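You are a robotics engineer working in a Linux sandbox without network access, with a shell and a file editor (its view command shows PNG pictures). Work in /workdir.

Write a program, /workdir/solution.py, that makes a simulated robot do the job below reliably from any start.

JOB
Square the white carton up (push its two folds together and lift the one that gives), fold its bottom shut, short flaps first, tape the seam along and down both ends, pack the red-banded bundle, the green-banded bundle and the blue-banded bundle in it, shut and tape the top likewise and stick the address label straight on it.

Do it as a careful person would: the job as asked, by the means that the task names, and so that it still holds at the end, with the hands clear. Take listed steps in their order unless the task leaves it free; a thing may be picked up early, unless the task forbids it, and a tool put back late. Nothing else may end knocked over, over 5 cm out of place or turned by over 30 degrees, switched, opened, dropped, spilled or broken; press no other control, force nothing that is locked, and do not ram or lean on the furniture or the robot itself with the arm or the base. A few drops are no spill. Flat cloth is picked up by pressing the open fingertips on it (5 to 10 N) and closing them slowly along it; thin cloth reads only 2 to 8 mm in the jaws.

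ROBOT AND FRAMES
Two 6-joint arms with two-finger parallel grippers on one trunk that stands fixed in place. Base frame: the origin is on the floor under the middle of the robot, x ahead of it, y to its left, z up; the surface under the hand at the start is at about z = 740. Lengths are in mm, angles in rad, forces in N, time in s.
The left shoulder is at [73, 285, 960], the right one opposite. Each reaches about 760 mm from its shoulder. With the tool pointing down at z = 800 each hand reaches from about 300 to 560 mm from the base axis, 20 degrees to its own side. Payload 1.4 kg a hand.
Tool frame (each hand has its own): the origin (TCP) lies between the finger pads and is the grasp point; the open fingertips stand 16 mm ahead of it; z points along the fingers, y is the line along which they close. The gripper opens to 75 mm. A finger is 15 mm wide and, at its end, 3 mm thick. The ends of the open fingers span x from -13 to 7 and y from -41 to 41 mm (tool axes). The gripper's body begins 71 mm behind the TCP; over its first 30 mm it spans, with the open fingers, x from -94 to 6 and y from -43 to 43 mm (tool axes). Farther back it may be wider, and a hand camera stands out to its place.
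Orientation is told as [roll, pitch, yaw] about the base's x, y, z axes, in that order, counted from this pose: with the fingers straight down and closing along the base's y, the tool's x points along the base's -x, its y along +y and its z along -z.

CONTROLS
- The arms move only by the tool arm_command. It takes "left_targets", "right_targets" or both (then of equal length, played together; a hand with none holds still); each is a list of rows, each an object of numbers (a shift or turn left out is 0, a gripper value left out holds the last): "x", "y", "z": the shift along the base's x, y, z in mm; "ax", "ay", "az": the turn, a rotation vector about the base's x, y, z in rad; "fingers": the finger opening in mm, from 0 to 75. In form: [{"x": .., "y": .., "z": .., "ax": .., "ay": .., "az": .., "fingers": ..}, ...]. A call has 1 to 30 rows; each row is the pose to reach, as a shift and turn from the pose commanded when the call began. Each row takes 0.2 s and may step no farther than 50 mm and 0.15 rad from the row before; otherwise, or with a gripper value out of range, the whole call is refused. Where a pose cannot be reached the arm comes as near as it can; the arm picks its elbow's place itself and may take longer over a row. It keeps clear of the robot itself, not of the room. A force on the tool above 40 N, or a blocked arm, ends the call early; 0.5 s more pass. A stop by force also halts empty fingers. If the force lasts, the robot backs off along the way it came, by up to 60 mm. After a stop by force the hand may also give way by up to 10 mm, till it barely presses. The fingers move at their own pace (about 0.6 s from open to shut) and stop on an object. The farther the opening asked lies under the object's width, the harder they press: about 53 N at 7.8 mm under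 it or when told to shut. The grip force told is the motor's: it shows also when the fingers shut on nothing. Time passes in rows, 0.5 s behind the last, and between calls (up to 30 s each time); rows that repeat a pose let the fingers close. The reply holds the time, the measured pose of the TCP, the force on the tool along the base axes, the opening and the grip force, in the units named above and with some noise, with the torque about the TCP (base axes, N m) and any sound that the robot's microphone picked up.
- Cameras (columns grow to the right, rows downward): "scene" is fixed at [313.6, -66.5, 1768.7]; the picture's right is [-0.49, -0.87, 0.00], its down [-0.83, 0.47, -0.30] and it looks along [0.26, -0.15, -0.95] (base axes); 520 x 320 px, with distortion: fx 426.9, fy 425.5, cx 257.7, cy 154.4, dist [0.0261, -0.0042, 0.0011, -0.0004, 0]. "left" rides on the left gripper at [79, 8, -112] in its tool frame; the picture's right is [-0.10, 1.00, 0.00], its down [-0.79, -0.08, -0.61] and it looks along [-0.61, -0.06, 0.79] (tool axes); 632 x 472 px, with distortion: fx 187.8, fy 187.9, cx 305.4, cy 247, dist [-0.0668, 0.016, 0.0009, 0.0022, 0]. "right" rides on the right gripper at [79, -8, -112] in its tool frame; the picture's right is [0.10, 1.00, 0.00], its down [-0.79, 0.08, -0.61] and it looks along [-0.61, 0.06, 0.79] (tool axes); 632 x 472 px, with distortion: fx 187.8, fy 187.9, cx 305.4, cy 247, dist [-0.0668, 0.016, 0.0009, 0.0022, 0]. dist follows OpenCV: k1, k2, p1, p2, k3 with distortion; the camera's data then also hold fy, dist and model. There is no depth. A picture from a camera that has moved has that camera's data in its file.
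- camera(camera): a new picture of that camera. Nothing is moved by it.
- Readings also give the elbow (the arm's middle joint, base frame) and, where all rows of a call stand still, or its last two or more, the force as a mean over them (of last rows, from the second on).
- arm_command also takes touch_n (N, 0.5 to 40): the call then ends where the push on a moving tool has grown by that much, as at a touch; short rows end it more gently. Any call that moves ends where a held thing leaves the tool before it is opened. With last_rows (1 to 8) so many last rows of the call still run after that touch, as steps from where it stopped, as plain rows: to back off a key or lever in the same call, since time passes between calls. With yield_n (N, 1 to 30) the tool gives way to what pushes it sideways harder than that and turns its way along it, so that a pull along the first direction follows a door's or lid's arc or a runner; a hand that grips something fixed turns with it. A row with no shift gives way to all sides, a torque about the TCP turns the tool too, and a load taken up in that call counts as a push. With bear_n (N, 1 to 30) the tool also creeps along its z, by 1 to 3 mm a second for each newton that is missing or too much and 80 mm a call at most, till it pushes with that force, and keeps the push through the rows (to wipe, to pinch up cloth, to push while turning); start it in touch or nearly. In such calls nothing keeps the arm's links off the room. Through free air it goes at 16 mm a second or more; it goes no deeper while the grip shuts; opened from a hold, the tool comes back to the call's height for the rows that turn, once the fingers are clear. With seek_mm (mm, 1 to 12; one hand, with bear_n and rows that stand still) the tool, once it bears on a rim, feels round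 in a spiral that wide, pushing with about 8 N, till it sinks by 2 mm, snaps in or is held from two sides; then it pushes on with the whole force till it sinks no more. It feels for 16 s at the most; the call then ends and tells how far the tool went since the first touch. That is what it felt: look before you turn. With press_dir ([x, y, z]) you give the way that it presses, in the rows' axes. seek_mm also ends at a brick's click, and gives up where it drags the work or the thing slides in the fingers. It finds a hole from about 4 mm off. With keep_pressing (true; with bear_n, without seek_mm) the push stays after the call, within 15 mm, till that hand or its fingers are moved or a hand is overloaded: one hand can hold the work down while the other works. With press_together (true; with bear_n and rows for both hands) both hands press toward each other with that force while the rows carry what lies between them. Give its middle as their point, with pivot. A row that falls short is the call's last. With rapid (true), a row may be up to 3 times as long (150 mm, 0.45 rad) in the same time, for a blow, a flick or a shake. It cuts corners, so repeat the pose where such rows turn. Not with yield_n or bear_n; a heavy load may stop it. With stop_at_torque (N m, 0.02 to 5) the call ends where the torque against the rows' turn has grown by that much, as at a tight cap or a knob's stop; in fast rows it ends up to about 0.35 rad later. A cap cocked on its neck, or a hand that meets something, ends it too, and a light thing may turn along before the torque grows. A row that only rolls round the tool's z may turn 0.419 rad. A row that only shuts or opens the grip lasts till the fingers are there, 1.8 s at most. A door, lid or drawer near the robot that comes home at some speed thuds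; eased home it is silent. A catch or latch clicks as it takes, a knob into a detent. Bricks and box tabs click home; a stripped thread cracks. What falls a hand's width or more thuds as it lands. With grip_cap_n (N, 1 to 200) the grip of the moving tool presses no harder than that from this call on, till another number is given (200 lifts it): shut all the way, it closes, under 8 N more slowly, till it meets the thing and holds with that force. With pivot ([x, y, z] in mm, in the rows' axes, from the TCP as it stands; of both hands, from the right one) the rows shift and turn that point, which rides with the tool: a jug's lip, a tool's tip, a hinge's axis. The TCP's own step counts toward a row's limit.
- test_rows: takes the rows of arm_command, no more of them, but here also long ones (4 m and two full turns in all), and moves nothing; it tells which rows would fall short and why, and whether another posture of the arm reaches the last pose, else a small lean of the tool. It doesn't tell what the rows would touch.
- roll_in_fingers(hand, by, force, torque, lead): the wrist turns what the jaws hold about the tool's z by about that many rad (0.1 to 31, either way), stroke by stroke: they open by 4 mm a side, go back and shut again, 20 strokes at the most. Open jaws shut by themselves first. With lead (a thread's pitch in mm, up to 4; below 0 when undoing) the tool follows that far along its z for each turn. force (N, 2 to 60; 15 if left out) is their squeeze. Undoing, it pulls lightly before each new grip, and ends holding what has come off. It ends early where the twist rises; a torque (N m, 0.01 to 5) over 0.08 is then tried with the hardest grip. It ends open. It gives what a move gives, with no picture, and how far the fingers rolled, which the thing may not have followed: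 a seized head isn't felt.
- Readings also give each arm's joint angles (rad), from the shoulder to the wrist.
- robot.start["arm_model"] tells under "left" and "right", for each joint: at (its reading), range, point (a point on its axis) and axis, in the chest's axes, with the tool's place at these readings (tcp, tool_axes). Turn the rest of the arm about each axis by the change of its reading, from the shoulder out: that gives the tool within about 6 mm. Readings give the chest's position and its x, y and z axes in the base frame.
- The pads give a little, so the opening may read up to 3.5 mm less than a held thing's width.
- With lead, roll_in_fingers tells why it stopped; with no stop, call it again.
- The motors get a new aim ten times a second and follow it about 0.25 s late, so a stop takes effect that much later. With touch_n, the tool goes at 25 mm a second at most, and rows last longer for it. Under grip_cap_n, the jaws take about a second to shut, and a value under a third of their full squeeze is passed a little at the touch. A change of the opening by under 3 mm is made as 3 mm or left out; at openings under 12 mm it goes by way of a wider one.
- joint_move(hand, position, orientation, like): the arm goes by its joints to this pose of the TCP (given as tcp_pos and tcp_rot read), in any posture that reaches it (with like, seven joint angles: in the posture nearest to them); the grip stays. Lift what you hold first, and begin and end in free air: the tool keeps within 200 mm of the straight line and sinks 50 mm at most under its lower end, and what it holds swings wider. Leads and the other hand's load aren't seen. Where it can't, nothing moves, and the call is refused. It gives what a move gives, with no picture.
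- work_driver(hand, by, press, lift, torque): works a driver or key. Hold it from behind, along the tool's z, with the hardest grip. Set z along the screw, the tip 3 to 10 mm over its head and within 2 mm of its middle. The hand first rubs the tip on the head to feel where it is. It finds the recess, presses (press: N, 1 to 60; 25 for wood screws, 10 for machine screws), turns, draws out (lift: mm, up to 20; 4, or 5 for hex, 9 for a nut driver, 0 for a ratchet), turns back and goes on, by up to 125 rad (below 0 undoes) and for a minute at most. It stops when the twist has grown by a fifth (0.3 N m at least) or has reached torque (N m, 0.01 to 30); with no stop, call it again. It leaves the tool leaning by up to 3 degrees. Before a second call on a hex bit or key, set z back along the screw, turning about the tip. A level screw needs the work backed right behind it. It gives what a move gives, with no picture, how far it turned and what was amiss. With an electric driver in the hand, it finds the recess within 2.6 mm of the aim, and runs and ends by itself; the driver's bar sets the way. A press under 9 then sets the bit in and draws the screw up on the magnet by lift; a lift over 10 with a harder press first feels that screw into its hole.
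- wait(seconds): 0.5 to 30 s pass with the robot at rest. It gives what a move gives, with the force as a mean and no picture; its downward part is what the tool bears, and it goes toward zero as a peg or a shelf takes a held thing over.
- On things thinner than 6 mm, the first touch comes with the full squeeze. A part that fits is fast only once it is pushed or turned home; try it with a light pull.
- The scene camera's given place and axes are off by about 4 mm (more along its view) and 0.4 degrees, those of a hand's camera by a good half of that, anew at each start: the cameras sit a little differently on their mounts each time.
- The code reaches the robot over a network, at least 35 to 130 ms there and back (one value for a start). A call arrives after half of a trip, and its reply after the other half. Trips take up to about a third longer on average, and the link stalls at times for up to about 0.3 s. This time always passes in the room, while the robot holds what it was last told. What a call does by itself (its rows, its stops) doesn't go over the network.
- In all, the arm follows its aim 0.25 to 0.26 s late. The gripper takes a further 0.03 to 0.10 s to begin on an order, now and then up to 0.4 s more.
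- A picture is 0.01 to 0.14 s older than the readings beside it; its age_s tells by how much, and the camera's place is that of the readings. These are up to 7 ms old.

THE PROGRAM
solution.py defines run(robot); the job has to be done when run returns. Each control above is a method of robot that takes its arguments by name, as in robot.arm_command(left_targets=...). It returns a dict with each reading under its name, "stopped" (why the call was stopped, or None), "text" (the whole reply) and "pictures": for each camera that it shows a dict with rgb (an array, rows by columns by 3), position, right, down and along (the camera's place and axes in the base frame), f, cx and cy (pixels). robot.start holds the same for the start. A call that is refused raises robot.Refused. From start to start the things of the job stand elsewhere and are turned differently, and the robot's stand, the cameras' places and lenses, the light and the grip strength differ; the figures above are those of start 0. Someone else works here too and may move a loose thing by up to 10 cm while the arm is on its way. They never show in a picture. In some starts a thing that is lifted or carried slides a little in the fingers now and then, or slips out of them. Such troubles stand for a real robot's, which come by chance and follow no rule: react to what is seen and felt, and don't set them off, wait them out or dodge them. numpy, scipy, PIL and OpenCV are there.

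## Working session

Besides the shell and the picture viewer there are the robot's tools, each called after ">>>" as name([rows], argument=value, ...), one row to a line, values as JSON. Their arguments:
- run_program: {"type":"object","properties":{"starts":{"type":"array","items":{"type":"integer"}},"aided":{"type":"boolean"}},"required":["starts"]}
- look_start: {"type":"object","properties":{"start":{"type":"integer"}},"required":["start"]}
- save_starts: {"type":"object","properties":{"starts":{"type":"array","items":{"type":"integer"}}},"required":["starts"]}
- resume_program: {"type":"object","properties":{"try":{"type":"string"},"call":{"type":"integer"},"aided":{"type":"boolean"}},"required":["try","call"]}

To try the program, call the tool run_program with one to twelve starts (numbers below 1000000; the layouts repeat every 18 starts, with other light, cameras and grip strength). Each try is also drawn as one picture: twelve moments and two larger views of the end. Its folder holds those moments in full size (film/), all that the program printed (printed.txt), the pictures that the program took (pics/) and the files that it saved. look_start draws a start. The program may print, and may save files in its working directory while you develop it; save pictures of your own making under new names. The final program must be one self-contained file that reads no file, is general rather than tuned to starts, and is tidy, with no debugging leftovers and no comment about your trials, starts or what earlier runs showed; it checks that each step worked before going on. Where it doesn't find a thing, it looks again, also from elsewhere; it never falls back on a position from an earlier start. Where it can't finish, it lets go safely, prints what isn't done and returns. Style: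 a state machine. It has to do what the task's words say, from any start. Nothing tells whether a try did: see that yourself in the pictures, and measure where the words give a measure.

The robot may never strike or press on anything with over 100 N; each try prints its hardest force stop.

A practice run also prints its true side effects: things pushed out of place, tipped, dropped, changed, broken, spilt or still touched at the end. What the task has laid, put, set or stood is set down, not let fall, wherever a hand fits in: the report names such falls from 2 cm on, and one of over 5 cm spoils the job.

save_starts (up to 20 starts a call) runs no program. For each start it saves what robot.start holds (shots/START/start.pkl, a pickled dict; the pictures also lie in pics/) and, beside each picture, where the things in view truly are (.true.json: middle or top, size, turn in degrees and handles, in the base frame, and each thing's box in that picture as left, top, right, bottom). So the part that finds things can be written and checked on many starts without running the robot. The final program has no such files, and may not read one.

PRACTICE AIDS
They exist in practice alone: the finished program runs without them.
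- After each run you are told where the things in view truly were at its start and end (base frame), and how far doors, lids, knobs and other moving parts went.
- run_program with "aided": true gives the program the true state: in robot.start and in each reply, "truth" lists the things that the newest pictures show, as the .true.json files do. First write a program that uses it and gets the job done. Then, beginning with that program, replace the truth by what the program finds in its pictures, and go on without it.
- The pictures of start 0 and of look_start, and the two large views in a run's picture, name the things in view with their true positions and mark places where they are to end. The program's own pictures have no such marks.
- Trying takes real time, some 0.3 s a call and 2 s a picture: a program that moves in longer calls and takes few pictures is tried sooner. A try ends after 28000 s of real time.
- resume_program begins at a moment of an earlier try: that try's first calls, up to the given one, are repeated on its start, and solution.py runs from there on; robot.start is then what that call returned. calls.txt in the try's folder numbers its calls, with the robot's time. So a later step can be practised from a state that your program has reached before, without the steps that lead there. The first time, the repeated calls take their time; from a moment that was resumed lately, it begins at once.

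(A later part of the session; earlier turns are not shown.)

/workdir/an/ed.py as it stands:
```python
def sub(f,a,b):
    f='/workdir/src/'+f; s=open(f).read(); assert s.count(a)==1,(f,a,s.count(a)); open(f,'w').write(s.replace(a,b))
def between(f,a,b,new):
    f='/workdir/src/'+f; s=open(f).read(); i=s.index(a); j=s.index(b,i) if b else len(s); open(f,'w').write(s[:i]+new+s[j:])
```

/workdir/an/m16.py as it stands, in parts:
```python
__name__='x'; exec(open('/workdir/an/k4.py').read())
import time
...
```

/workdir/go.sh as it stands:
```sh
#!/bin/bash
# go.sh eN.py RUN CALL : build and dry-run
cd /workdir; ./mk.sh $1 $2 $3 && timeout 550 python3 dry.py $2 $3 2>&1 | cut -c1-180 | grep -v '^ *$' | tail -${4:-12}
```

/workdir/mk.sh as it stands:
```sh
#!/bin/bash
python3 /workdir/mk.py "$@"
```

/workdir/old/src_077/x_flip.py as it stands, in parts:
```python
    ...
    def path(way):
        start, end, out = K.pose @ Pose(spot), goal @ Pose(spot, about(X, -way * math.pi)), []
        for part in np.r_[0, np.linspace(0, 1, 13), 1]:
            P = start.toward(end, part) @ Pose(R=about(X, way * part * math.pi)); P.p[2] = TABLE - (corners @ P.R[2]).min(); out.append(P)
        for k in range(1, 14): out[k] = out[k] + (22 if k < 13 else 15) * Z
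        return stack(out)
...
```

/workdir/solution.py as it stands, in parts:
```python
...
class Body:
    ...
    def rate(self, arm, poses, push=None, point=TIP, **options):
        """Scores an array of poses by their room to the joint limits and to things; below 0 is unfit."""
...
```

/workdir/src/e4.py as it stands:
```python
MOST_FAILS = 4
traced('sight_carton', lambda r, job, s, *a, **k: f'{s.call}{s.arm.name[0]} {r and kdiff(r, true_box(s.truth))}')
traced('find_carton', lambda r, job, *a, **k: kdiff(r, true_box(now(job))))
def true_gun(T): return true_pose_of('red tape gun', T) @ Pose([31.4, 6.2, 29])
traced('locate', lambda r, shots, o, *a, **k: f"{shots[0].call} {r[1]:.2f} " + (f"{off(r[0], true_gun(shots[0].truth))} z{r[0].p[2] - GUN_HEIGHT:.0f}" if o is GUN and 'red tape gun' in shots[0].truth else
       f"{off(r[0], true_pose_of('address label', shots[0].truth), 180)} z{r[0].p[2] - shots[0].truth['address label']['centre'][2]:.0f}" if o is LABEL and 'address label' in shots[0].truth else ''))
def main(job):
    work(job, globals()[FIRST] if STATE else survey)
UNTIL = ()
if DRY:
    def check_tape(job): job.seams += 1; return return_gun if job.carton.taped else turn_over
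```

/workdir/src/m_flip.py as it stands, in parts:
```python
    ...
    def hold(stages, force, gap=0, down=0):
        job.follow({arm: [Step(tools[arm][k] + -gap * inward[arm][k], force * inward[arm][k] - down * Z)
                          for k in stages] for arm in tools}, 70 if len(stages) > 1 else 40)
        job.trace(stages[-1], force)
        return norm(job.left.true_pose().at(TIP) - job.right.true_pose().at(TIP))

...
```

```bash
cd /workdir && cat src/m_flip.py src/d_carton.py
```

```text
# ---------------------------------------------------------------- turning the carton over

SPREAD = 40.0


def rolling_path(carton, goal, angle):
    """The carton's poses as it is lifted, rolled about its length by an angle, and set down at a goal."""
    corners, end = carton_corners(carton.at(Pose())), goal @ Pose(R=about(X, -angle))
    parts = np.r_[0, np.linspace(0, 1, round(abs(angle) / (15 * DEG)) + 1), 1]
    poses = stack([carton.pose.toward(end, part) @ Pose(R=about(X, part * angle)) for part in parts])
    lift = np.r_[0, np.full(len(parts) - 2, 20), 0]
    return poses + (TABLE + lift - poses.at(corners)[..., 2].min(-1))[:, None] * Z


def plan_roll(job, carton, goal, angle):
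    """The score of a roll, the carton's path, and the poses of both tools along it.

    The spread left fingertips bear on the left wall and turn it; the right ones serve as a pivot.
    """
    path, own, ease = rolling_path(carton, goal, angle), carton.at(Pose()), dict(ignore=('arm', 'carton'))
    height, leans, options = own.balls()[:, 2].mean(), span(30, 7.5) * DEG, []
    for roll in np.arange(0, 360, 15) * DEG:
        turns = about(Z, roll) @ READ_UPRIGHT @ about(Y, leans)
        grips = own.wall('left') @ placed([0, height, BOARD] + 9 * np.abs(np.sin(leans))[:, None] * Z, turns, TIP - 3 * X)
        scores = job.rate(job.left, path[:, None] @ grips, opening=SPREAD, **ease) - np.abs(leans) / 3
        if scores.max(1).min() > 0:
            chosen, score = job.sequence(scores, grips.R, 2.0)
            options.append((score, path @ grips[chosen]))
    if not options:
        return -9, path, None
    score, left = max(options, key=lambda option: option[0])
    along = path.R[len(path.p) // 2, :, 0]
    turns = TURNS[TURNS[:, :, 2] @ along < -0.75]
    right = placed((path @ own.wall('right')).at([0, height, BOARD + 2])[:, None], turns, TIP)
    scores = np.minimum(job.rate(job.right, right, opening=0, **ease),
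                        hand_room(own, Pose(10 * X) @ path.inverse()[:, None] @ right, 0) / 8).min(0)
    best = (scores - 2 * np.maximum(0.87 + turns[:, :, 2] @ along, 0)).argmax()
    room = min((thing.distance(path.at(own.balls()[:, :3])).min() for name, thing in job.things.items()
                if not name.startswith('carton')))
    return min(score, scores[best], room / 25), path, {job.left: left, job.right: right[:, best]}


def carry_between(job, path, tools, fingers=(SPREAD, SPREAD)):
    """Squeezes the carton between both hands, takes it along a path, and lets go."""
    inward = {arm: arm.side * path.R[:, :, 0] for arm in tools}
    for arm in (job.right, job.left):
        job.travel(arm, tools[arm][0] + -25 * inward[arm][0], fingers[job.arms.index(arm)])
        job.settle(arm, 2)

    def hold(stages, force, gap=0, down=0):
        job.follow({arm: [Step(tools[arm][k] + -gap * inward[arm][k], force * inward[arm][k] - down * Z)
                          for k in stages] for arm in tools}, 70 if len(stages) > 1 else 40)
        job.trace(stages[-1], force)
        return norm(job.left.true_pose().at(TIP) - job.right.true_pose().at(TIP))

    hold([0], 0, 2)
    hold([0], 3)
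    for arm in tools:
        tools[arm] += np.clip(lag(arm) @ inward[arm][0], -10, 10) * inward[arm]
    width, last = hold([0], 6.5), len(path.p) - 1
    for stage in range(1, last, 2):
        if hold([stage, min(stage + 1, last - 1)], 6.5) < width - 25:
            raise Failed('the carton has slipped from between the hands')
    hold([last], 6.5, down=1)
    hold([last], 0)
    hold([last], 0, 35)
    job.note_carton(job.carton.at(path[last]).righted())


def roll_carton(job, goal, angles):
    """Takes the carton between both hands, rolls it over about its length and sets it down near a goal."""
    plans = []
    for change in grid((0, -20, -40, -60, -85), (0, 25), [0]):
        if max((plan[0] for plan in plans), default=0) < 0.45:
            plans += [plan_roll(job, job.carton, slid(goal, change), angle) for angle in angles]
    score, path, tools = max(plans, key=lambda plan: plan[0])
    job.trace('roll', np.round([plan[0] for plan in plans], 2), goal.p, path.p[-1])
    if score < 0.05:
        raise Failed('the hands cannot turn the carton over here')
    carry_between(job, path, tools, (SPREAD, 0))


def plan_slide(job, goal):
    """The score of sliding the shut carton between both hands to a goal, its path, and the poses of both tools."""
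    own, tools = job.carton.at(Pose()), {}
    path = stack([job.carton.pose.toward(goal, part) for part in np.linspace(0, 1, 4)])
    scores = [job.table_room(path[1:].at(grid(span(113, 38), span(78, 39), (-45, 0, 50))), ('carton',), 45).min() / 20]
    leans, spins, tilts = grid(np.arange(10, 81, 14), (0, 180), span(30, 15)).T * DEG
    for arm, side in zip(job.arms, SHORT) if scores[0] > 0 else ():
        wall, out = own.wall(side), SIDES[side]
        grips = placed(wall.at([0, 8, 12]), wall.R @ about(Z, tilts) @ about(X, leans) @ axes(-Y, y=X) @ about(Z, spins), TIP)
        gaps = hand_room(own, grips, SPREAD)
        grips += -gaps[:, None] * out
        poses = join(path[:, None] @ grips, path[[0, -1], None] @ (grips + 35 * out))
        score = np.minimum(job.rate(arm, poses, opening=SPREAD, ignore=('arm', 'carton')).min(0), gaps + 2)
        best = (np.minimum(score, 0.8) - np.abs(tilts) / 3 - np.abs(leans - 0.7) / 10).argmax()
        tools[arm] = path @ grips[best]
        scores.append(score[best])
    return min(scores), path, tools


def turn_over(job):
    """Stands the carton on its taped bottom."""
    job.rest(job.left)
    roll_carton(job, work_place(job, ON_BOTTOM) @ Pose(R=about(X, math.pi)), (math.pi, -math.pi))
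    return line_up


# ---------------------------------------------------------------- the carton

HALF = np.array([110.0, 75.0, 50.5])    # inner half sizes; x along the seam, z toward the top flaps
BOARD, FLAP = 3.0, 77.0
SIDES = {'left': -X, 'right': X, 'front': -Y, 'back': Y}
SHORT, LONG = ('left', 'right'), ('front', 'back')
TOP, BOTTOM = 1, -1
ON_FLAPS, ON_BOTTOM = TABLE + HALF[2] + FLAP, TABLE + HALF[2] + BOARD    # the height of its middle as it stands


def half_width(side):
    return HALF[1] if side in SHORT else HALF[0]


def cut_edges(width):
    """The three cut edges of both faces of a flap, and the far side of the brown strip on its free edge."""
    rows = []
    for z, face in ((BOARD, Z), (0, -Z)):
        rows += edge((-width, FLAP, z), (width, FLAP, z), Y, face, spacing=7)
        rows += edge((-width, FLAP, z), (width, FLAP, z), -face, Y, face, spacing=10)
        for s in (1, -1):
            rows += edge((s * width, 0, z), (s * width, FLAP, z), s * X, face, spacing=7)
    return Outline(whiteness, rows)


CUT_EDGES = {side: cut_edges(half_width(side) - 2.4) for side in SIDES}
CREASES = {(side, s): Outline(whiteness, edge((-half_width(side), s, BOARD), (half_width(side), s, BOARD), s * Y,
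                                              spacing=7)) for side in SIDES for s in (1, -1)}
CORNERS = {(side, s): Outline(whiteness, edge((s * (half_width(side) + 1), -48, BOARD),
                                              (s * (half_width(side) + 1), 48, BOARD), s * X, spacing=7))
           for side in SIDES for s in (1, -1)}


class Carton:
    """The opened carton: its pose, how far it is out of square, and how far each flap is folded in."""

    def __init__(self, pose, skew=0.0, angles=None):
        self.pose, self.skew = pose, skew
        self.angles = {(side, end): 0.0 for side in SIDES for end in (TOP, BOTTOM)} | (angles or {})

    @property
    def taped(self):
        return self.angles['front', BOTTOM] > 1

    @property
    def closing(self):
        """Whether a long flap at the top has been folded over the short ones."""
        return max(self.angles[side, TOP] for side in LONG) > 20 * DEG

    @property
    def lid(self):
        """The frame in the middle of the opening at its top, under the long flaps when they are shut."""
        return self.pose @ Pose(HALF[2] * Z)

    def at(self, pose):
        return Carton(pose, self.skew, self.angles)

    def folded(self, angles):
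        return Carton(self.pose, self.skew, self.angles | angles)

    def righted(self):
        """The standing carton with its sides and ends renamed, so that its top is up and its left is to the left."""
        carton = self
        for axis, wrong in ((X, self.pose.R[2, 2] < 0), (Z, self.pose.R[1, 0] > 0)):
            if wrong:
                R = about(axis, math.pi)
                names = {side: max(SIDES, key=lambda other: SIDES[other] @ R @ SIDES[side]) for side in SIDES}
                angles = {(names[side], end * round(R[2, 2])): angle for (side, end), angle in carton.angles.items()}
                carton = Carton(carton.pose @ Pose(R=R), carton.skew * R[2, 2], angles)
        return carton

    def wall(self, side, end=TOP):
        """The frame in the middle of a wall's inner face: y toward one end, z outward."""
        n, leaning = SIDES[side], about(Z, self.skew) @ SIDES[side]
        middle, out = (n * HALF[0], leaning) if side in SHORT else (leaning * HALF[1], n)
        return self.pose @ Pose(middle, axes(out, y=end * Z))

    def flap(self, side, end, angle=None):
        """The frame in the middle of a flap's crease: y toward its free edge, z out of its outer face."""
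        angle = self.angles[side, end] if angle is None else angle
        return self.wall(side, end) @ Pose([0, 46.5 if side in SHORT else 50.5, 0], about(X, -angle))

    def blocks(self):
        parts = {}
        for side in SIDES:
            width = half_width(side)
            parts[f'carton {side} wall'] = block(self.wall(side), (-width, -50.5, 0), (width, 50.5, BOARD))
            for end in (TOP, BOTTOM):
                parts[f'carton {side} flap {end}'] = block(self.flap(side, end), (3 - width, 0, 0),
                                                           (width - 3, FLAP, BOARD))
        return parts

    def balls(self):
        spots = [part.pose.at(grid(span(part.half[0] - 4, 40), span(part.half[1] - 4, 40), [0]))
                 for part in self.blocks().values()]
        return np.insert(np.vstack(spots), 3, 5, 1)

    def outline(self, without=()):
        """The edges at which the white board may stand out from what lies behind it."""
        walls, parts = {side: self.wall(side) for side in SIDES}, []
        for side, wall in walls.items():
            for s in (1, -1):
                neighbour = max(walls.values(), key=lambda other: s * other.R[:, 2] @ wall.R[:, 0])
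                parts.append(CORNERS[side, s].at(wall).beside(neighbour.R[:, 2]))
            for end in (end for end in (TOP, BOTTOM) if (side, end) not in without):
                flap, cut = self.flap(side, end), CUT_EDGES[side]
                shut = sum(self.angles[other, end] > 85 * DEG for other in LONG)
                if shut and (side in SHORT or end == BOTTOM):
                    cut = cut[:0]
                elif shut == 2:
                    cut = cut[cut.points[:, 1] < FLAP - 1]
                parts += [cut.at(flap), CREASES[side, -1].at(flap).beside(wall.R[:, 2]),
                          CREASES[side, 1].at(self.flap(side, end, 0)).beside(flap.R[:, 2])]
        return Outline(whiteness, np.vstack([part.rows for part in parts]))


def flap_angle(shot, carton, side, angles):
    """The one of some angles at which the edges of a top flap show best; the nearer to its last, the better."""
    walls, edges = [part for name, part in carton.blocks().items() if f'{side} flap {TOP}' not in name], CUT_EDGES[side]
    flaps = carton.flap(side, TOP, angles)
    inner, outer = (shot.colour_at(whiteness, flaps.at(edges.points + gap * edges.out), walls) for gap in (-2.5, 2.5))
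    shown = edges.faces(flaps.inverse().at(shot.camera().p))
    scores = np.nansum(np.clip(inner - outer, -0.4, 0.7) * shown, -1)
    return angles[(scores - 3 * np.abs(angles - carton.angles[side, TOP])).argmax()]


def fit_carton(shots, carton, loose, rise=0.01, blocks=()):
    def model(x):
        angles = {(side, TOP): carton.angles[side, TOP] + change * DEG for side, change in zip(SIDES, x[5:])}
        return Carton(slid(carton.pose, x[:3]) + x[3] * Z, carton.skew + x[4] * DEG, carton.angles | angles)

    spread = [8, 8, 3, rise, 0.01 if carton.taped else 1.5]
    spread += [4 if side in loose else 0.7 if carton.angles[side, TOP] < 85 * DEG else 0.01 for side in SIDES]
    x, doubt, part = fit(shots, lambda x: model(x).outline(), spread, (*carton.blocks().values(), *blocks), (5, 3, 2, 2))
    return model(x), part * (doubt[:3].max() < 1.5 + rise / 3)


def locate_carton(shot, carton, reach, loose, rise=0.01, blocks=()):
    """Seeks the carton near where it was; loose gives the range of angles of those top flaps that have moved.

    Gives the carton and how much of it was found, 0 if too little.
    """
    found = []
    for skew in carton.skew + span(0 if max(carton.angles.values()) > 0.5 or reach < 35 else 12, 4) * DEG:
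        firm = Carton(Pose(), skew, carton.angles).outline([(side, TOP) for side in loose])
        points, eye = carton.pose.at(firm.points), shot.camera().p
        firm = firm[~np.any([part.hides(eye, points) for part in (*carton.blocks().values(), *blocks)], 0)]
        pose = search([shot], firm, carton.pose, reach, reach / 4, min(reach / 3, 10), 12 / reach ** 2)
        guess = Carton(pose, skew, carton.angles)
        found.append(fit_carton([shot], guess, loose, rise, blocks))
        for side, ends in loose.items():
            guess = guess.folded({(side, TOP): flap_angle(shot, guess, side, np.arange(*ends, 1.5) * DEG)})
            if abs(guess.angles[side, TOP] - carton.angles[side, TOP]) > 3 * DEG:
                found.append(fit_carton([shot], guess, loose, rise, blocks))
    return max(found, key=lambda one: one[1])
```

```bash
cd /workdir && cat > /tmp/e.py <<'E'
import sys; sys.path.insert(0,'/workdir/an')
from ed import *
sub('m_flip.py','''    best = (scores - 2 * np''','''    apart_from = right[[0, -1]] + 22 * path.R[[0, -1], None, :, 0]
    scores = np.minimum(scores, job.rate(job.right, apart_from, opening=0, **ease).min(0) + 0.25)
    best = (scores - 2 * np''')
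sub('m_flip.py','tools[arm][0] + -25 * inward','tools[arm][0] + -22 * inward')
sub('m_flip.py','hold([last], 0, 35)','hold([last], 0, 24)')
E
python3 /tmp/e.py; (./go.sh e4.py 112_start7 85 400 | grep -E "NEAR|FAIL|roll|packed|Not" | tail -40) && ./mk.sh e4.py && grep -c . solution.py
```

```text
NEAR 136 right leaflet -2
NEAR 137 right leaflet 1
   [349] roll [-0.16 -0.16  0.29  0.31  0.03  0.03  0.44  0.44 -0.16 -0.16  0.7   0.51] [ 492.  -152.   793.5] [ 452.  -127.   790.5] | [ 362. -184.  746.] yaw -139 [ 0. -1. -0.] t
The carton is packed, taped and labelled.
2619
```

>>> run_program(starts=[7,10,108,110,112,113,116,117,120,122,123,125], aided=true)

```text
start 7: the program ran to its end; ended at 632 s after 244 calls; force stops 0; side effects: bundle red is still touched; bundle green is still touched; bundle blue is still touched; picture: runs/114_start7/film.png
truly, at the start (base frame, mm): red-banded bundle middle [593.0, 129.0, 757.0], turned -144.0 degrees; white carton inside top [389.0, -101.0, 818.0], turned -139.0 degrees; green-banded bundle middle [503.0, 47.0, 757.0], turned -130.0 degrees; blue-banded bundle middle [661.0, -11.0, 757.0], turned 154.0 degrees; address label middle [709.0, -129.0, 815.0], turned -126.0 degrees; white carton back bottom flap middle [247.0, -167.0, 751.0], turned to 0.0 degrees (shut 90.0, open 0.0); white carton back wall middle [306.0, -234.0, 751.0], turned to 178.0 degrees (shut 90.0, open 0.0); white carton right bottom flap middle [224.0, -193.0, 744.0], turned to -0.0 degrees (shut 90.0, open 0.0); white carton front bottom flap middle [360.0, -68.0, 742.0], turned to 0.0 degrees (shut 90.0, open 0.0); white carton left bottom flap middle [389.0, -48.0, 748.0], turned to 0.0 degrees (shut 90.0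, open 0.0); white carton left wall middle [445.0, -111.0, 748.0], turned to 2.0 degrees (shut 90.0, open 0.0); white carton back top flap middle [365.0, -300.0, 751.0], turned to 0.0 degrees (shut 90.0, open 0.0); white carton front top flap middle [477.0, -201.0, 742.0], turned to 0.0 degrees (shut 90.0, open 0.0); white carton left top flap middle [501.0, -175.0, 748.0], turned to 0.0 degrees (shut 90.0, open 0.0); red tape gun middle [227.0, -513.0, 769.0], turned -44.0 degrees
truly, at the end (base frame, mm): white carton middle [235.0, 427.0, 99.0], turned 154.0 degrees; red-banded bundle middle [113.0, 81.0, 873.0], turned 165.0 degrees; white carton inside top [215.0, 387.0, 22.0], turned 154.0 degrees; green-banded bundle middle [114.0, -107.0, 873.0], turned -15.0 degrees; blue-banded bundle middle [114.0, -10.0, 873.0], turned -19.0 degrees; address label middle [709.0, -129.0, 815.0], turned -126.0 degrees; red tape gun middle [227.0, -513.0, 769.0], turned -44.0 degrees
truly, parts that move: white carton back bottom flap turns from 90 (shut) to 0 (open) degrees: 0 at the start, 0 to 0 on the way, 0 at the end; white carton back wall turns from 90 (shut) to 0 (open) degrees: 178 at the start, 71.1 to 178 on the way, 127.1 at the end; white carton right bottom flap turns from 90 (shut) to 0 (open) degrees: -0 at the start, -0 to -0 on the way, -0 at the end; white carton front bottom flap turns from 90 (shut) to 0 (open) degrees: 0 at the start, 0 to 0.3 on the way, 0.3 at the end; white carton left bottom flap turns from 90 (shut) to 0 (open) degrees: 0 at the start, 0 to 0 on the way, 0 at the end; white carton left wall turns from 90 (shut) to 0 (open) degrees: 2 at the start, 2 to 108.9 on the way, 52.9 at the end; white carton back top flap turns from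 90 (shut) to 0 (open) degrees: 0 at the start, 0 to 0 on the way, 0 at the end; white carton front top flap turns from 90 (shut) to 0 (open) degrees: 0 at the start, 0 to 0.1 on the way, 0.1 at the end

start 10: the program ran to its end; ended at 741 s after 361 calls; force stops 0; side effects: bundle green is still touched; bundle blue is still touched; picture: runs/114_start10/film.png
truly, at the start (base frame, mm): red-banded bundle middle [695.0, -18.0, 757.0], turned -32.0 degrees; white carton inside top [312.0, -249.0, 818.0], turned -122.0 degrees; green-banded bundle middle [455.0, -52.0, 757.0], turned 50.0 degrees; blue-banded bundle middle [544.0, -158.0, 757.0], turned -145.0 degrees; address label middle [645.0, -217.0, 815.0], turned -109.0 degrees; white carton left wall middle [369.0, -243.0, 748.0], turned to 2.0 degrees (shut 90.0, open 0.0); white carton left bottom flap middle [297.0, -198.0, 748.0], turned to 0.0 degrees (shut 90.0, open 0.0); white carton front bottom flap middle [275.0, -226.0, 742.0], turned to 0.0 degrees (shut 90.0, open 0.0); white carton left top flap middle [441.0, -288.0, 748.0], turned to 0.0 degrees (shut 90.0, open 0.0); white carton front top flap middle [425.0, -320.0, 742.0], turned to 0.0 degrees (shut 90.0, open 0.0); white carton back wall middle [271.0, -400.0, 751.0], turned to 178.0 degrees (shut 90.0, open 0.0); white carton back bottom flap middle [195.0, -353.0, 751.0], turned to 0.0 degrees (shut 90.0, open 0.0); white carton back top flap middle [346.0, -447.0, 751.0], turned to 0.0 degrees (shut 90.0, open 0.0); label feeder middle [670.0, -226.0, 777.0], turned -109.0 degrees; red tape gun middle [193.0, -615.0, 769.0], turned -49.0 degrees
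truly, at the end (base frame, mm): white carton middle [350.0, -273.0, 742.0], turned -122.0 degrees; red-banded bundle middle [694.0, -19.0, 757.0], turned -32.0 degrees; white carton inside top [312.0, -249.0, 818.0], turned -122.0 degrees; green-banded bundle middle [124.0, -13.0, 873.0], turned -14.0 degrees; blue-banded bundle middle [126.0, 82.0, 873.0], turned -15.0 degrees; address label middle [645.0, -217.0, 815.0], turned -109.0 degrees; white carton back wall middle [271.0, -400.0, 751.0], turned to 178.0 degrees (shut 90.0, open 0.0); white carton back top flap middle [346.0, -447.0, 751.0], turned to 0.0 degrees (shut 90.0, open 0.0); white carton back bottom flap middle [195.0, -353.0, 751.0], turned to 0.0 degrees (shut 90.0, open 0.0); red tape gun middle [193.0, -615.0, 769.0], turned -49.0 degrees; white carton front top flap middle [425.0, -320.0, 742.0], turned to 0.0 degrees (shut 90.0, open 0.0); white carton left wall middle [369.0, -243.0, 748.0], turned to 2.0 degrees (shut 90.0, open 0.0); white carton left top flap middle [441.0, -288.0, 748.0], turned to 0.0 degrees (shut 90.0, open 0.0); white carton front bottom flap middle [275.0, -226.0, 742.0], turned to 0.0 degrees (shut 90.0, open 0.0)
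truly, parts that move: white carton left wall turns from 90 (shut) to 0 (open) degrees: 2 at the start, 2 to 2 on the way, 2 at the end; white carton left bottom flap turns from 90 (shut) to 0 (open) degrees: 0 at the start, 0 to 0 on the way, 0 at the end; white carton front bottom flap turns from 90 (shut) to 0 (open) degrees: 0 at the start, 0 to 0 on the way, 0 at the end; white carton left top flap turns from 90 (shut) to 0 (open) degrees: 0 at the start, 0 to 0 on the way, 0 at the end; white carton front top flap turns from 90 (shut) to 0 (open) degrees: 0 at the start, 0 to 0 on the way, 0 at the end; white carton back wall turns from 90 (shut) to 0 (open) degrees: 178 at the start, 178 to 178 on the way, 178 at the end; white carton back bottom flap turns from 90 (shut) to 0 (open) degrees: 0 at the start, 0 to 0 on the way, 0 at the end; white carton back top flap turns from 90 (shut) to 0 (open) degrees: 0 at the start, 0 to 0 on the way, 0 at the end

start 108: the program ran to its end; ended at 1760 s after 899 calls; force stops 1, the hardest at 40 N; side effects: none; picture: runs/114_start108/film.png
truly, at the start (base frame, mm): red-banded bundle middle [694.0, -12.0, 757.0], turned -123.0 degrees; white carton inside top [479.0, -303.0, 818.0], turned -173.0 degrees; green-banded bundle middle [444.0, -148.0, 757.0], turned -157.0 degrees; blue-banded bundle middle [647.0, -138.0, 757.0], turned 94.0 degrees; address label middle [766.0, -201.0, 815.0], turned -109.0 degrees; white carton back bottom flap middle [325.0, -278.0, 751.0], turned to 0.0 degrees (shut 90.0, open 0.0); white carton right bottom flap middle [291.0, -287.0, 744.0], turned to -0.0 degrees (shut 90.0, open 0.0); white carton back wall middle [336.0, -367.0, 751.0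], turned to 178.0 degrees (shut 90.0, open 0.0); white carton right wall middle [301.0, -371.0, 744.0], turned to 2.0 degrees (shut 90.0, open 0.0); white carton front bottom flap middle [474.0, -259.0, 742.0], turned to 0.0 degrees (shut 90.0, open 0.0); white carton back top flap middle [348.0, -455.0, 751.0], turned to 0.0 degrees (shut 90.0, open 0.0); white carton left bottom flap middle [509.0, -259.0, 748.0], turned to 0.0 degrees (shut 90.0, open 0.0); white carton right top flap middle [312.0, -455.0, 744.0], turned to -0.0 degrees (shut 90.0, open 0.0); white carton left wall middle [520.0, -343.0, 748.0], turned to 2.0 degrees (shut 90.0, open 0.0); white carton front top flap middle [496.0, -436.0, 742.0], turned to 0.0 degrees (shut 90.0, open 0.0); white carton left top flap middle [531.0, -427.0, 748.0], turned to 0.0 degrees (shut 90.0, open 0.0)
truly, at the end (base frame, mm): white carton middle [294.0, -245.0, 793.0], turned 77.0 degrees; address label middle [338.0, -250.0, 845.0], turned -13.0 degrees; white carton left top flap middle [351.0, -332.0, 839.0], turned to 89.7 degrees (shut 90.0, open 0.0); white carton front top flap middle [331.0, -254.0, 843.0], turned to 90.0 degrees (shut 90.0, open 0.0); white carton left wall middle [343.0, -369.0, 792.0], turned to 88.0 degrees (shut 90.0, open 0.0); white carton back top flap middle [407.0, -267.0, 843.0], turned to 89.9 degrees (shut 90.0, open 0.0); white carton right top flap middle [387.0, -189.0, 839.0], turned to 89.7 degrees (shut 90.0, open 0.0); white carton back wall middle [444.0, -276.0, 792.0], turned to 92.0 degrees (shut 90.0, open 0.0); red tape gun middle [214.0, -675.0, 769.0], turned -35.0 degrees
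truly, parts that move: white carton back bottom flap turns from 90 (shut) to 0 (open) degrees: 0 at the start, -6.5 to 90.3 on the way, 90 at the end; white carton right bottom flap turns from 90 (shut) to 0 (open) degrees: -0 at the start, -0 to 106.3 on the way, 89.7 at the end; white carton back wall turns from 90 (shut) to 0 (open) degrees: 178 at the start, 45 to 178 on the way, 92 at the end; white carton right wall turns from 90 (shut) to 0 (open) degrees: 2 at the start, 2 to 135 on the way, 88 at the end; white carton front bottom flap turns from 90 (shut) to 0 (open) degrees: 0 at the start, -1.9 to 90.3 on the way, 89.9 at the end; white carton back top flap turns from 90 (shut) to 0 (open) degrees: 0 at the start, -1.3 to 90.2 on the way, 89.9 at the end; white carton left bottom flap turns from 90 (shut) to 0 (open) degrees: 0 at the start, -5.3 to 100.8 on the way, 89.7 at the end; white carton right top flap turns from 90 (shut) to 0 (open) degrees: -0 at the start, -0 to 102 on the way, 89.7 at the end

start 110: the program ran to its end; ended at 1113 s after 555 calls; force stops 2, the hardest at 40 N; side effects: order gun is still touched; bundle red is still touched; bundle green is still touched; bundle blue is still touched; order carton back bottom is still touched; order carton front bottom is still touched; picture: runs/114_start110/film.png
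truly, at the start (base frame, mm): red-banded bundle middle [573.0, 25.0, 757.0], turned 38.0 degrees; white carton inside top [370.0, -274.0, 818.0], turned -159.0 degrees; green-banded bundle middle [546.0, -172.0, 757.0], turned -129.0 degrees; blue-banded bundle middle [599.0, -281.0, 757.0], turned 128.0 degrees; address label middle [667.0, -33.0, 815.0], turned -127.0 degrees; white carton back bottom flap middle [214.0, -285.0, 751.0], turned to 0.0 degrees (shut 90.0, open 0.0); white carton back wall middle [245.0, -368.0, 751.0], turned to 178.0 degrees (shut 90.0, open 0.0); white carton right bottom flap middle [183.0, -301.0, 744.0], turned to -0.0 degrees (shut 90.0, open 0.0); white carton front bottom flap middle [354.0, -232.0, 742.0], turned to 0.0 degrees (shut 90.0, open 0.0); white carton left bottom flap middle [388.0, -224.0, 748.0], turned to 0.0 degrees (shut 90.0, open 0.0); white carton left wall middle [418.0, -303.0, 748.0], turned to 2.0 degrees (shut 90.0, open 0.0); white carton back top flap middle [277.0, -451.0, 751.0], turned to 0.0 degrees (shut 90.0, open 0.0); white carton right top flap middle [242.0, -460.0, 744.0], turned to -0.0 degrees (shut 90.0, open 0.0); white carton front top flap middle [417.0, -399.0, 742.0], turned to 0.0 degrees (shut 90.0, open 0.0); white carton left top flap middle [448.0, -382.0, 748.0], turned to 0.0 degrees (shut 90.0, open 0.0); red tape gun middle [200.0, -585.0, 769.0], turned -48.0 degrees
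truly, at the end (base frame, mm): white carton middle [513.0, -176.0, 866.0], turned 86.0 degrees; red-banded bundle middle [126.0, -15.0, 873.0], turned 166.0 degrees; white carton inside top [436.0, -171.0, 911.0], turned 86.0 degrees; green-banded bundle middle [142.0, -108.0, 873.0], turned 165.0 degrees; blue-banded bundle middle [129.0, 88.0, 873.0], turned 166.0 degrees; address label middle [667.0, -33.0, 815.0], turned -127.0 degrees; red tape gun middle [406.0, -340.0, 991.0], turned -164.0 degrees; white carton back bottom flap middle [395.0, -162.0, 932.0], turned to 66.3 degrees (shut 90.0, open 0.0); white carton right bottom flap middle [440.0, -94.0, 914.0], turned to 89.1 degrees (shut 90.0, open 0.0); white carton front bottom flap middle [478.0, -174.0, 933.0], turned to 64.8 degrees (shut 90.0, open 0.0); white carton left bottom flap middle [433.0, -241.0, 914.0], turned to 89.0 degrees (shut 90.0, open 0.0); white carton back wall middle [360.0, -159.0, 866.0], turned to 92.4 degrees (shut 90.0, open 0.0); white carton right wall middle [444.0, -56.0, 866.0], turned to 87.6 degrees (shut 90.0, open 0.0); white carton left wall middle [428.0, -279.0, 866.0], turned to 87.6 degrees (shut 90.0, open 0.0); white carton back top flap middle [360.0, -159.0, 778.0], turned to -0.3 degrees (shut 90.0, open 0.0); white carton right top flap middle [445.0, -57.0, 782.0], turned to 0.4 degrees (shut 90.0, open 0.0)
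truly, parts that move: white carton back bottom flap turns from 90 (shut) to 0 (open) degrees: 0 at the start, -3.6 to 90.3 on the way, 66.3 at the end; white carton back wall turns from 90 (shut) to 0 (open) degrees: 178 at the start, 45 to 178 on the way, 92.4 at the end; white carton right bottom flap turns from 90 (shut) to 0 (open) degrees: -0 at the start, -0 to 102.6 on the way, 89.1 at the end; white carton front bottom flap turns from 90 (shut) to 0 (open) degrees: 0 at the start, -1.5 to 90.1 on the way, 64.8 at the end; white carton left bottom flap turns from 90 (shut) to 0 (open) degrees: 0 at the start, -5.3 to 100.7 on the way, 89 at the end; white carton left wall turns from 90 (shut) to 0 (open) degrees: 2 at the start, 2 to 135 on the way, 87.6 at the end; white carton back top flap turns from 90 (shut) to 0 (open) degrees: 0 at the start, -0.4 to 2.8 on the way, -0.3 at the end; white carton right top flap turns from 90 (shut) to 0 (open) degrees: -0 at the start, -0 to 0.7 on the way, 0.4 at the end

start 112: the program ran to its end; ended at 476 s after 199 calls; force stops 0; side effects: bundle red is still touched; bundle green is still touched; bundle blue is still touched; picture: runs/114_start112/film.png
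truly, at the start (base frame, mm): red-banded bundle middle [577.0, -37.0, 757.0], turned -176.0 degrees; white carton inside top [356.0, -330.0, 818.0], turned -137.0 degrees; green-banded bundle middle [432.0, -158.0, 757.0], turned -129.0 degrees; blue-banded bundle middle [559.0, -253.0, 757.0], turned -47.0 degrees; address label middle [689.0, -204.0, 815.0], turned -125.0 degrees; white carton front bottom flap middle [326.0, -298.0, 742.0], turned to 0.0 degrees (shut 90.0, open 0.0); white carton left bottom flap middle [354.0, -277.0, 748.0], turned to 0.0 degrees (shut 90.0, open 0.0); white carton left wall middle [412.0, -338.0, 748.0], turned to 2.0 degrees (shut 90.0, open 0.0); white carton back bottom flap middle [217.0, -401.0, 751.0], turned to 0.0 degrees (shut 90.0, open 0.0); white carton back wall middle [278.0, -465.0, 751.0], turned to 178.0 degrees (shut 90.0, open 0.0); white carton left top flap middle [471.0, -400.0, 748.0], turned to 0.0 degrees (shut 90.0, open 0.0); white carton front top flap middle [448.0, -427.0, 742.0], turned to 0.0 degrees (shut 90.0, open 0.0); white carton right bottom flap middle [194.0, -428.0, 744.0], turned to -0.0 degrees (shut 90.0, open 0.0); white carton right wall middle [252.0, -490.0, 744.0], turned to 2.0 degrees (shut 90.0, open 0.0); white carton back top flap middle [339.0, -530.0, 751.0], turned to 0.0 degrees (shut 90.0, open 0.0); white carton right top flap middle [310.0, -551.0, 744.0], turned to -0.0 degrees (shut 90.0, open 0.0)
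truly, at the end (base frame, mm): white carton middle [450.0, -40.0, 742.0], turned -108.0 degrees; red-banded bundle middle [116.0, -9.0, 873.0], turned -15.0 degrees; white carton inside top [408.0, -27.0, 818.0], turned -108.0 degrees; green-banded bundle middle [112.0, -104.0, 873.0], turned 165.0 degrees; address label middle [689.0, -204.0, 815.0], turned -125.0 degrees; white carton left bottom flap middle [389.0, 46.0, 802.0], turned to 0.0 degrees (shut 90.0, open 0.0); red tape gun middle [126.0, -586.0, 769.0], turned -42.0 degrees; carton leaflet middle [523.0, -601.0, 873.0], turned -133.0 degrees; white carton right bottom flap middle [320.0, -166.0, 799.0], turned to -0.0 degrees (shut 90.0, open 0.0); white carton right wall middle [401.0, -193.0, 800.0], turned to 49.6 degrees (shut 90.0, open 0.0); white carton back wall middle [420.0, -133.0, 860.0], turned to 130.4 degrees (shut 90.0, open 0.0); white carton back bottom flap middle [336.0, -105.0, 860.0], turned to 0.0 degrees (shut 90.0, open 0.0); white carton left wall middle [470.0, 20.0, 802.0], turned to 49.6 degrees (shut 90.0, open 0.0); white carton right top flap middle [482.0, -219.0, 799.0], turned to -0.0 degrees (shut 90.0, open 0.0)
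truly, parts that move: white carton front bottom flap turns from 90 (shut) to 0 (open) degrees: 0 at the start, 0 to 0.4 on the way, 0.3 at the end; white carton left bottom flap turns from 90 (shut) to 0 (open) degrees: 0 at the start, 0 to 0 on the way, 0 at the end; white carton left wall turns from 90 (shut) to 0 (open) degrees: 2 at the start, 2 to 110.1 on the way, 49.6 at the end; white carton back bottom flap turns from 90 (shut) to 0 (open) degrees: 0 at the start, 0 to 0 on the way, 0 at the end; white carton back wall turns from 90 (shut) to 0 (open) degrees: 178 at the start, 69.9 to 178 on the way, 130.4 at the end; white carton left top flap turns from 90 (shut) to 0 (open) degrees: 0 at the start, 0 to 0 on the way, 0 at the end; white carton front top flap turns from 90 (shut) to 0 (open) degrees: 0 at the start, 0 to 0.1 on the way, 0.1 at the end; white carton right bottom flap turns from 90 (shut) to 0 (open) degrees: -0 at the start, -0 to -0 on the way, -0 at the end

start 113: the program ran to its end; ended at 498 s after 213 calls; force stops 0; side effects: bundle red is still touched; bundle green is still touched; bundle blue is still touched; picture: runs/114_start113/film.png
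truly, at the start (base frame, mm): red-banded bundle middle [563.0, 204.0, 757.0], turned -50.0 degrees; white carton inside top [319.0, -46.0, 818.0], turned -144.0 degrees; green-banded bundle middle [488.0, 94.0, 757.0], turned 78.0 degrees; blue-banded bundle middle [564.0, -19.0, 757.0], turned 108.0 degrees; address label middle [679.0, 99.0, 815.0], turned -129.0 degrees; carton leaflet middle [606.0, -317.0, 873.0], turned -119.0 degrees; white carton back top flap middle [275.0, -242.0, 751.0], turned to 0.0 degrees (shut 90.0, open 0.0); white carton front top flap middle [397.0, -154.0, 742.0], turned to 0.0 degrees (shut 90.0, open 0.0); white carton left top flap middle [423.0, -131.0, 748.0], turned to 0.0 degrees (shut 90.0, open 0.0); white carton left bottom flap middle [323.0, 7.0, 748.0], turned to 0.0 degrees (shut 90.0, open 0.0); white carton back wall middle [223.0, -170.0, 751.0], turned to 178.0 degrees (shut 90.0, open 0.0); white carton front bottom flap middle [293.0, -10.0, 742.0], turned to 0.0 degrees (shut 90.0, open 0.0); white carton left wall middle [373.0, -62.0, 748.0], turned to 2.0 degrees (shut 90.0, open 0.0); red tape gun middle [110.0, -450.0, 769.0], turned -22.0 degrees; white carton back bottom flap middle [171.0, -98.0, 751.0], turned to 0.0 degrees (shut 90.0, open 0.0); white carton right bottom flap middle [145.0, -122.0, 744.0], turned to -0.0 degrees (shut 90.0, open 0.0)
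truly, at the end (base frame, mm): white carton middle [314.0, 104.0, 742.0], turned -88.0 degrees; red-banded bundle middle [107.0, 84.0, 873.0], turned -15.0 degrees; white carton inside top [269.0, 102.0, 818.0], turned -88.0 degrees; green-banded bundle middle [103.0, -7.0, 873.0], turned -14.0 degrees; blue-banded bundle middle [107.0, -107.0, 873.0], turned 165.0 degrees; address label middle [679.0, 99.0, 815.0], turned -129.0 degrees; white carton left wall middle [311.0, 167.0, 802.0], turned to 49.2 degrees (shut 90.0, open 0.0); white carton left bottom flap middle [226.0, 163.0, 802.0], turned to 0.0 degrees (shut 90.0, open 0.0); white carton left top flap middle [396.0, 171.0, 802.0], turned to 0.0 degrees (shut 90.0, open 0.0); white carton back wall middle [318.0, 7.0, 859.0], turned to 130.8 degrees (shut 90.0, open 0.0); white carton back bottom flap middle [229.0, 3.0, 859.0], turned to 0.0 degrees (shut 90.0, open 0.0); white carton back top flap middle [407.0, 11.0, 859.0], turned to 0.0 degrees (shut 90.0, open 0.0); red tape gun middle [110.0, -450.0, 769.0], turned -22.0 degrees; white carton front bottom flap middle [225.0, 101.0, 742.0], turned to 0.1 degrees (shut 90.0, open 0.0); white carton right bottom flap middle [236.0, -59.0, 799.0], turned to -0.0 degrees (shut 90.0, open 0.0)
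truly, parts that move: white carton back top flap turns from 90 (shut) to 0 (open) degrees: 0 at the start, 0 to 0 on the way, 0 at the end; white carton front top flap turns from 90 (shut) to 0 (open) degrees: 0 at the start, 0 to 0.1 on the way, 0.1 at the end; white carton left top flap turns from 90 (shut) to 0 (open) degrees: 0 at the start, 0 to 0 on the way, 0 at the end; white carton left bottom flap turns from 90 (shut) to 0 (open) degrees: 0 at the start, 0 to 0 on the way, 0 at the end; white carton back wall turns from 90 (shut) to 0 (open) degrees: 178 at the start, 79.5 to 178 on the way, 130.8 at the end; white carton front bottom flap turns from 90 (shut) to 0 (open) degrees: 0 at the start, 0 to 0.1 on the way, 0.1 at the end; white carton left wall turns from 90 (shut) to 0 (open) degrees: 2 at the start, 2 to 100.5 on the way, 49.2 at the end; white carton back bottom flap turns from 90 (shut) to 0 (open) degrees: 0 at the start, 0 to 0 on the way, 0 at the end

start 116: the program ran to its end; ended at 523 s after 398 calls; force stops 0; side effects: bundle red is still touched; bundle green is still touched; picture: runs/114_start116/film.png
truly, at the start (base frame, mm): white carton middle [256.0, -212.0, 742.0], turned -128.0 degrees; red-banded bundle middle [496.0, 60.0, 757.0], turned -149.0 degrees; white carton inside top [221.0, -184.0, 818.0], turned -128.0 degrees; green-banded bundle middle [533.0, -80.0, 757.0], turned 131.0 degrees; blue-banded bundle middle [448.0, -121.0, 757.0], turned -61.0 degrees; address label middle [660.0, -149.0, 815.0], turned -109.0 degrees; white carton front top flap middle [326.0, -267.0, 742.0], turned to 0.0 degrees (shut 90.0, open 0.0); white carton left top flap middle [345.0, -237.0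, 748.0], turned to 0.0 degrees (shut 90.0, open 0.0); white carton left wall middle [278.0, -184.0, 748.0], turned to 2.0 degrees (shut 90.0, open 0.0); white carton back top flap middle [233.0, -384.0, 751.0], turned to 0.0 degrees (shut 90.0, open 0.0); white carton back wall middle [163.0, -329.0, 751.0], turned to 178.0 degrees (shut 90.0, open 0.0); white carton left bottom flap middle [212.0, -131.0, 748.0], turned to 0.0 degrees (shut 90.0, open 0.0); white carton front bottom flap middle [187.0, -156.0, 742.0], turned to 0.0 degrees (shut 90.0, open 0.0); white carton back bottom flap middle [93.0, -274.0, 751.0], turned to 0.0 degrees (shut 90.0, open 0.0); carton leaflet middle [509.0, -486.0, 873.0], turned -126.0 degrees
truly, at the end (base frame, mm): red-banded bundle middle [115.0, 85.0, 873.0], turned -14.0 degrees; white carton inside top [221.0, -184.0, 818.0], turned -128.0 degrees; green-banded bundle middle [111.0, -103.0, 873.0], turned 165.0 degrees; blue-banded bundle middle [447.0, -107.0, 757.0], turned -54.0 degrees; address label middle [660.0, -149.0, 815.0], turned -109.0 degrees; carton leaflet middle [509.0, -486.0, 873.0], turned -126.0 degrees; white carton back top flap middle [233.0, -384.0, 751.0], turned to 0.0 degrees (shut 90.0, open 0.0); white carton back wall middle [163.0, -329.0, 751.0], turned to 178.0 degrees (shut 90.0, open 0.0); white carton front top flap middle [326.0, -267.0, 742.0], turned to 0.0 degrees (shut 90.0, open 0.0); white carton left top flap middle [345.0, -237.0, 748.0], turned to 0.0 degrees (shut 90.0, open 0.0)
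truly, parts that move: white carton front top flap turns from 90 (shut) to 0 (open) degrees: 0 at the start, 0 to 0 on the way, 0 at the end; white carton left top flap turns from 90 (shut) to 0 (open) degrees: 0 at the start, 0 to 0 on the way, 0 at the end; white carton left wall turns from 90 (shut) to 0 (open) degrees: 2 at the start, 2 to 2 on the way, 2 at the end; white carton back top flap turns from 90 (shut) to 0 (open) degrees: 0 at the start, 0 to 0 on the way, 0 at the end; white carton back wall turns from 90 (shut) to 0 (open) degrees: 178 at the start, 178 to 178 on the way, 178 at the end; white carton left bottom flap turns from 90 (shut) to 0 (open) degrees: 0 at the start, 0 to 0 on the way, 0 at the end; white carton front bottom flap turns from 90 (shut) to 0 (open) degrees: 0 at the start, 0 to 0 on the way, 0 at the end; white carton back bottom flap turns from 90 (shut) to 0 (open) degrees: 0 at the start, 0 to 0 on the way, 0 at the end

start 117: the program ran to its end; ended at 497 s after 281 calls; force stops 5, the hardest at 40 N; side effects: bundle red is still touched; bundle blue is still touched; picture: runs/114_start117/film.png
truly, at the start (base frame, mm): red-banded bundle middle [495.0, 30.0, 757.0], turned 66.0 degrees; white carton inside top [345.0, -142.0, 818.0], turned -135.0 degrees; green-banded bundle middle [691.0, 24.0, 757.0], turned -104.0 degrees; blue-banded bundle middle [598.0, -149.0, 757.0], turned -34.0 degrees; address label middle [735.0, -76.0, 815.0], turned -134.0 degrees; white carton left bottom flap middle [341.0, -89.0, 748.0], turned to 0.0 degrees (shut 90.0, open 0.0); white carton front bottom flap middle [313.0, -111.0, 742.0], turned to 0.0 degrees (shut 90.0, open 0.0); white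 carton back wall middle [271.0, -280.0, 751.0], turned to 178.0 degrees (shut 90.0, open 0.0); white carton back top flap middle [334.0, -343.0, 751.0], turned to 0.0 degrees (shut 90.0, open 0.0); white carton back bottom flap middle [208.0, -218.0, 751.0], turned to 0.0 degrees (shut 90.0, open 0.0); white carton left wall middle [401.0, -149.0, 748.0], turned to 2.0 degrees (shut 90.0, open 0.0); white carton front top flap middle [439.0, -236.0, 742.0], turned to 0.0 degrees (shut 90.0, open 0.0); white carton left top flap middle [461.0, -208.0, 748.0], turned to 0.0 degrees (shut 90.0, open 0.0); carton leaflet middle [576.0, -476.0, 873.0], turned -135.0 degrees; red tape gun middle [146.0, -551.0, 769.0], turned -23.0 degrees
truly, at the end (base frame, mm): red-banded bundle middle [122.0, -10.0, 873.0], turned -14.0 degrees; white carton inside top [345.0, -142.0, 818.0], turned -135.0 degrees; green-banded bundle middle [692.0, 24.0, 757.0], turned -103.0 degrees; blue-banded bundle middle [122.0, -103.0, 873.0], turned 165.0 degrees; address label middle [735.0, -76.0, 815.0], turned -134.0 degrees; label feeder middle [754.0, -94.0, 777.0], turned -134.0 degrees; white carton left wall middle [401.0, -149.0, 748.0], turned to 2.0 degrees (shut 90.0, open 0.0); white carton left top flap middle [461.0, -208.0, 748.0], turned to 0.0 degrees (shut 90.0, open 0.0); white carton left bottom flap middle [341.0, -89.0, 748.0], turned to 0.0 degrees (shut 90.0, open 0.0); white carton front top flap middle [439.0, -236.0, 742.0], turned to 0.0 degrees (shut 90.0, open 0.0); white carton front bottom flap middle [313.0, -111.0, 742.0], turned to 0.0 degrees (shut 90.0, open 0.0); white carton back top flap middle [334.0, -343.0, 751.0], turned to 0.0 degrees (shut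 90.0, open 0.0); red tape gun middle [146.0, -551.0, 769.0], turned -23.0 degrees; white carton back wall middle [271.0, -280.0, 751.0], turned to 178.0 degrees (shut 90.0, open 0.0); carton leaflet middle [576.0, -476.0, 873.0], turned -135.0 degrees; white carton back bottom flap middle [208.0, -218.0, 751.0], turned to 0.0 degrees (shut 90.0, open 0.0)
truly, parts that move: white carton left bottom flap turns from 90 (shut) to 0 (open) degrees: 0 at the start, 0 to 0 on the way, 0 at the end; white carton front bottom flap turns from 90 (shut) to 0 (open) degrees: 0 at the start, 0 to 0 on the way, 0 at the end; white carton back wall turns from 90 (shut) to 0 (open) degrees: 178 at the start, 178 to 178 on the way, 178 at the end; white carton back top flap turns from 90 (shut) to 0 (open) degrees: 0 at the start, 0 to 0 on the way, 0 at the end; white carton back bottom flap turns from 90 (shut) to 0 (open) degrees: 0 at the start, 0 to 0 on the way, 0 at the end; white carton left wall turns from 90 (shut) to 0 (open) degrees: 2 at the start, 2 to 2 on the way, 2 at the end; white carton front top flap turns from 90 (shut) to 0 (open) degrees: 0 at the start, 0 to 0 on the way, 0 at the end; white carton left top flap turns from 90 (shut) to 0 (open) degrees: 0 at the start, 0 to 0 on the way, 0 at the end

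start 120: the program ran to its end; ended at 699 s after 322 calls; force stops 5, the hardest at 40 N; side effects: bundle green is still touched; bundle blue is still touched; picture: runs/114_start120/film.png
truly, at the start (base frame, mm): red-banded bundle middle [666.0, -37.0, 757.0], turned -79.0 degrees; white carton inside top [321.0, -184.0, 818.0], turned -121.0 degrees; green-banded bundle middle [521.0, -51.0, 757.0], turned 119.0 degrees; blue-banded bundle middle [588.0, -323.0, 757.0], turned 115.0 degrees; address label middle [741.0, -181.0, 815.0], turned -140.0 degrees; white carton left bottom flap middle [305.0, -133.0, 748.0], turned to 0.0 degrees (shut 90.0, open 0.0); white carton back wall middle [282.0, -335.0, 751.0], turned to 178.0 degrees (shut 90.0, open 0.0); white carton left wall middle [378.0, -176.0, 748.0], turned to 2.0 degrees (shut 90.0, open 0.0); white carton front bottom flap middle [284.0, -161.0, 742.0], turned to 0.0 degrees (shut 90.0, open 0.0); white carton back bottom flap middle [206.0, -289.0, 751.0], turned to 0.0 degrees (shut 90.0, open 0.0); white carton front top flap middle [436.0, -252.0, 742.0], turned to 0.0 degrees (shut 90.0, open 0.0); white carton left top flap middle [451.0, -220.0, 748.0], turned to 0.0 degrees (shut 90.0, open 0.0); white carton back top flap middle [358.0, -381.0, 751.0], turned to 0.0 degrees (shut 90.0, open 0.0); red tape gun middle [193.0, -541.0, 769.0], turned -36.0 degrees
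truly, at the end (base frame, mm): red-banded bundle middle [667.0, -38.0, 757.0], turned -79.0 degrees; white carton inside top [321.0, -184.0, 818.0], turned -121.0 degrees; green-banded bundle middle [122.0, -7.0, 873.0], turned 15.0 degrees; blue-banded bundle middle [120.0, -102.0, 873.0], turned -180.0 degrees; address label middle [741.0, -181.0, 815.0], turned -140.0 degrees; white carton left top flap middle [451.0, -220.0, 748.0], turned to 0.0 degrees (shut 90.0, open 0.0); label feeder middle [758.0, -201.0, 777.0], turned -140.0 degrees; white carton left wall middle [378.0, -176.0, 748.0], turned to 2.0 degrees (shut 90.0, open 0.0); white carton front top flap middle [436.0, -252.0, 742.0], turned to 0.0 degrees (shut 90.0, open 0.0); white carton left bottom flap middle [305.0, -133.0, 748.0], turned to 0.0 degrees (shut 90.0, open 0.0); white carton front bottom flap middle [284.0, -161.0, 742.0], turned to 0.0 degrees (shut 90.0, open 0.0); red tape gun middle [193.0, -541.0, 769.0], turned -36.0 degrees; white carton back top flap middle [358.0, -381.0, 751.0], turned to 0.0 degrees (shut 90.0, open 0.0); white carton back wall middle [282.0, -335.0, 751.0], turned to 178.0 degrees (shut 90.0, open 0.0); white carton back bottom flap middle [206.0, -289.0, 751.0], turned to 0.0 degrees (shut 90.0, open 0.0)
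truly, parts that move: white carton left bottom flap turns from 90 (shut) to 0 (open) degrees: 0 at the start, 0 to 0 on the way, 0 at the end; white carton back wall turns from 90 (shut) to 0 (open) degrees: 178 at the start, 178 to 178 on the way, 178 at the end; white carton left wall turns from 90 (shut) to 0 (open) degrees: 2 at the start, 2 to 2 on the way, 2 at the end; white carton front bottom flap turns from 90 (shut) to 0 (open) degrees: 0 at the start, 0 to 0 on the way, 0 at the end; white carton back bottom flap turns from 90 (shut) to 0 (open) degrees: 0 at the start, 0 to 0 on the way, 0 at the end; white carton front top flap turns from 90 (shut) to 0 (open) degrees: 0 at the start, 0 to 0 on the way, 0 at the end; white carton left top flap turns from 90 (shut) to 0 (open) degrees: 0 at the start, 0 to 0 on the way, 0 at the end; white carton back top flap turns from 90 (shut) to 0 (open) degrees: 0 at the start, 0 to 0 on the way, 0 at the end

start 122: the program ran to its end; ended at 735 s after 338 calls; force stops 0; side effects: bundle green is still touched; bundle blue is still touched; picture: runs/114_start122/film.png
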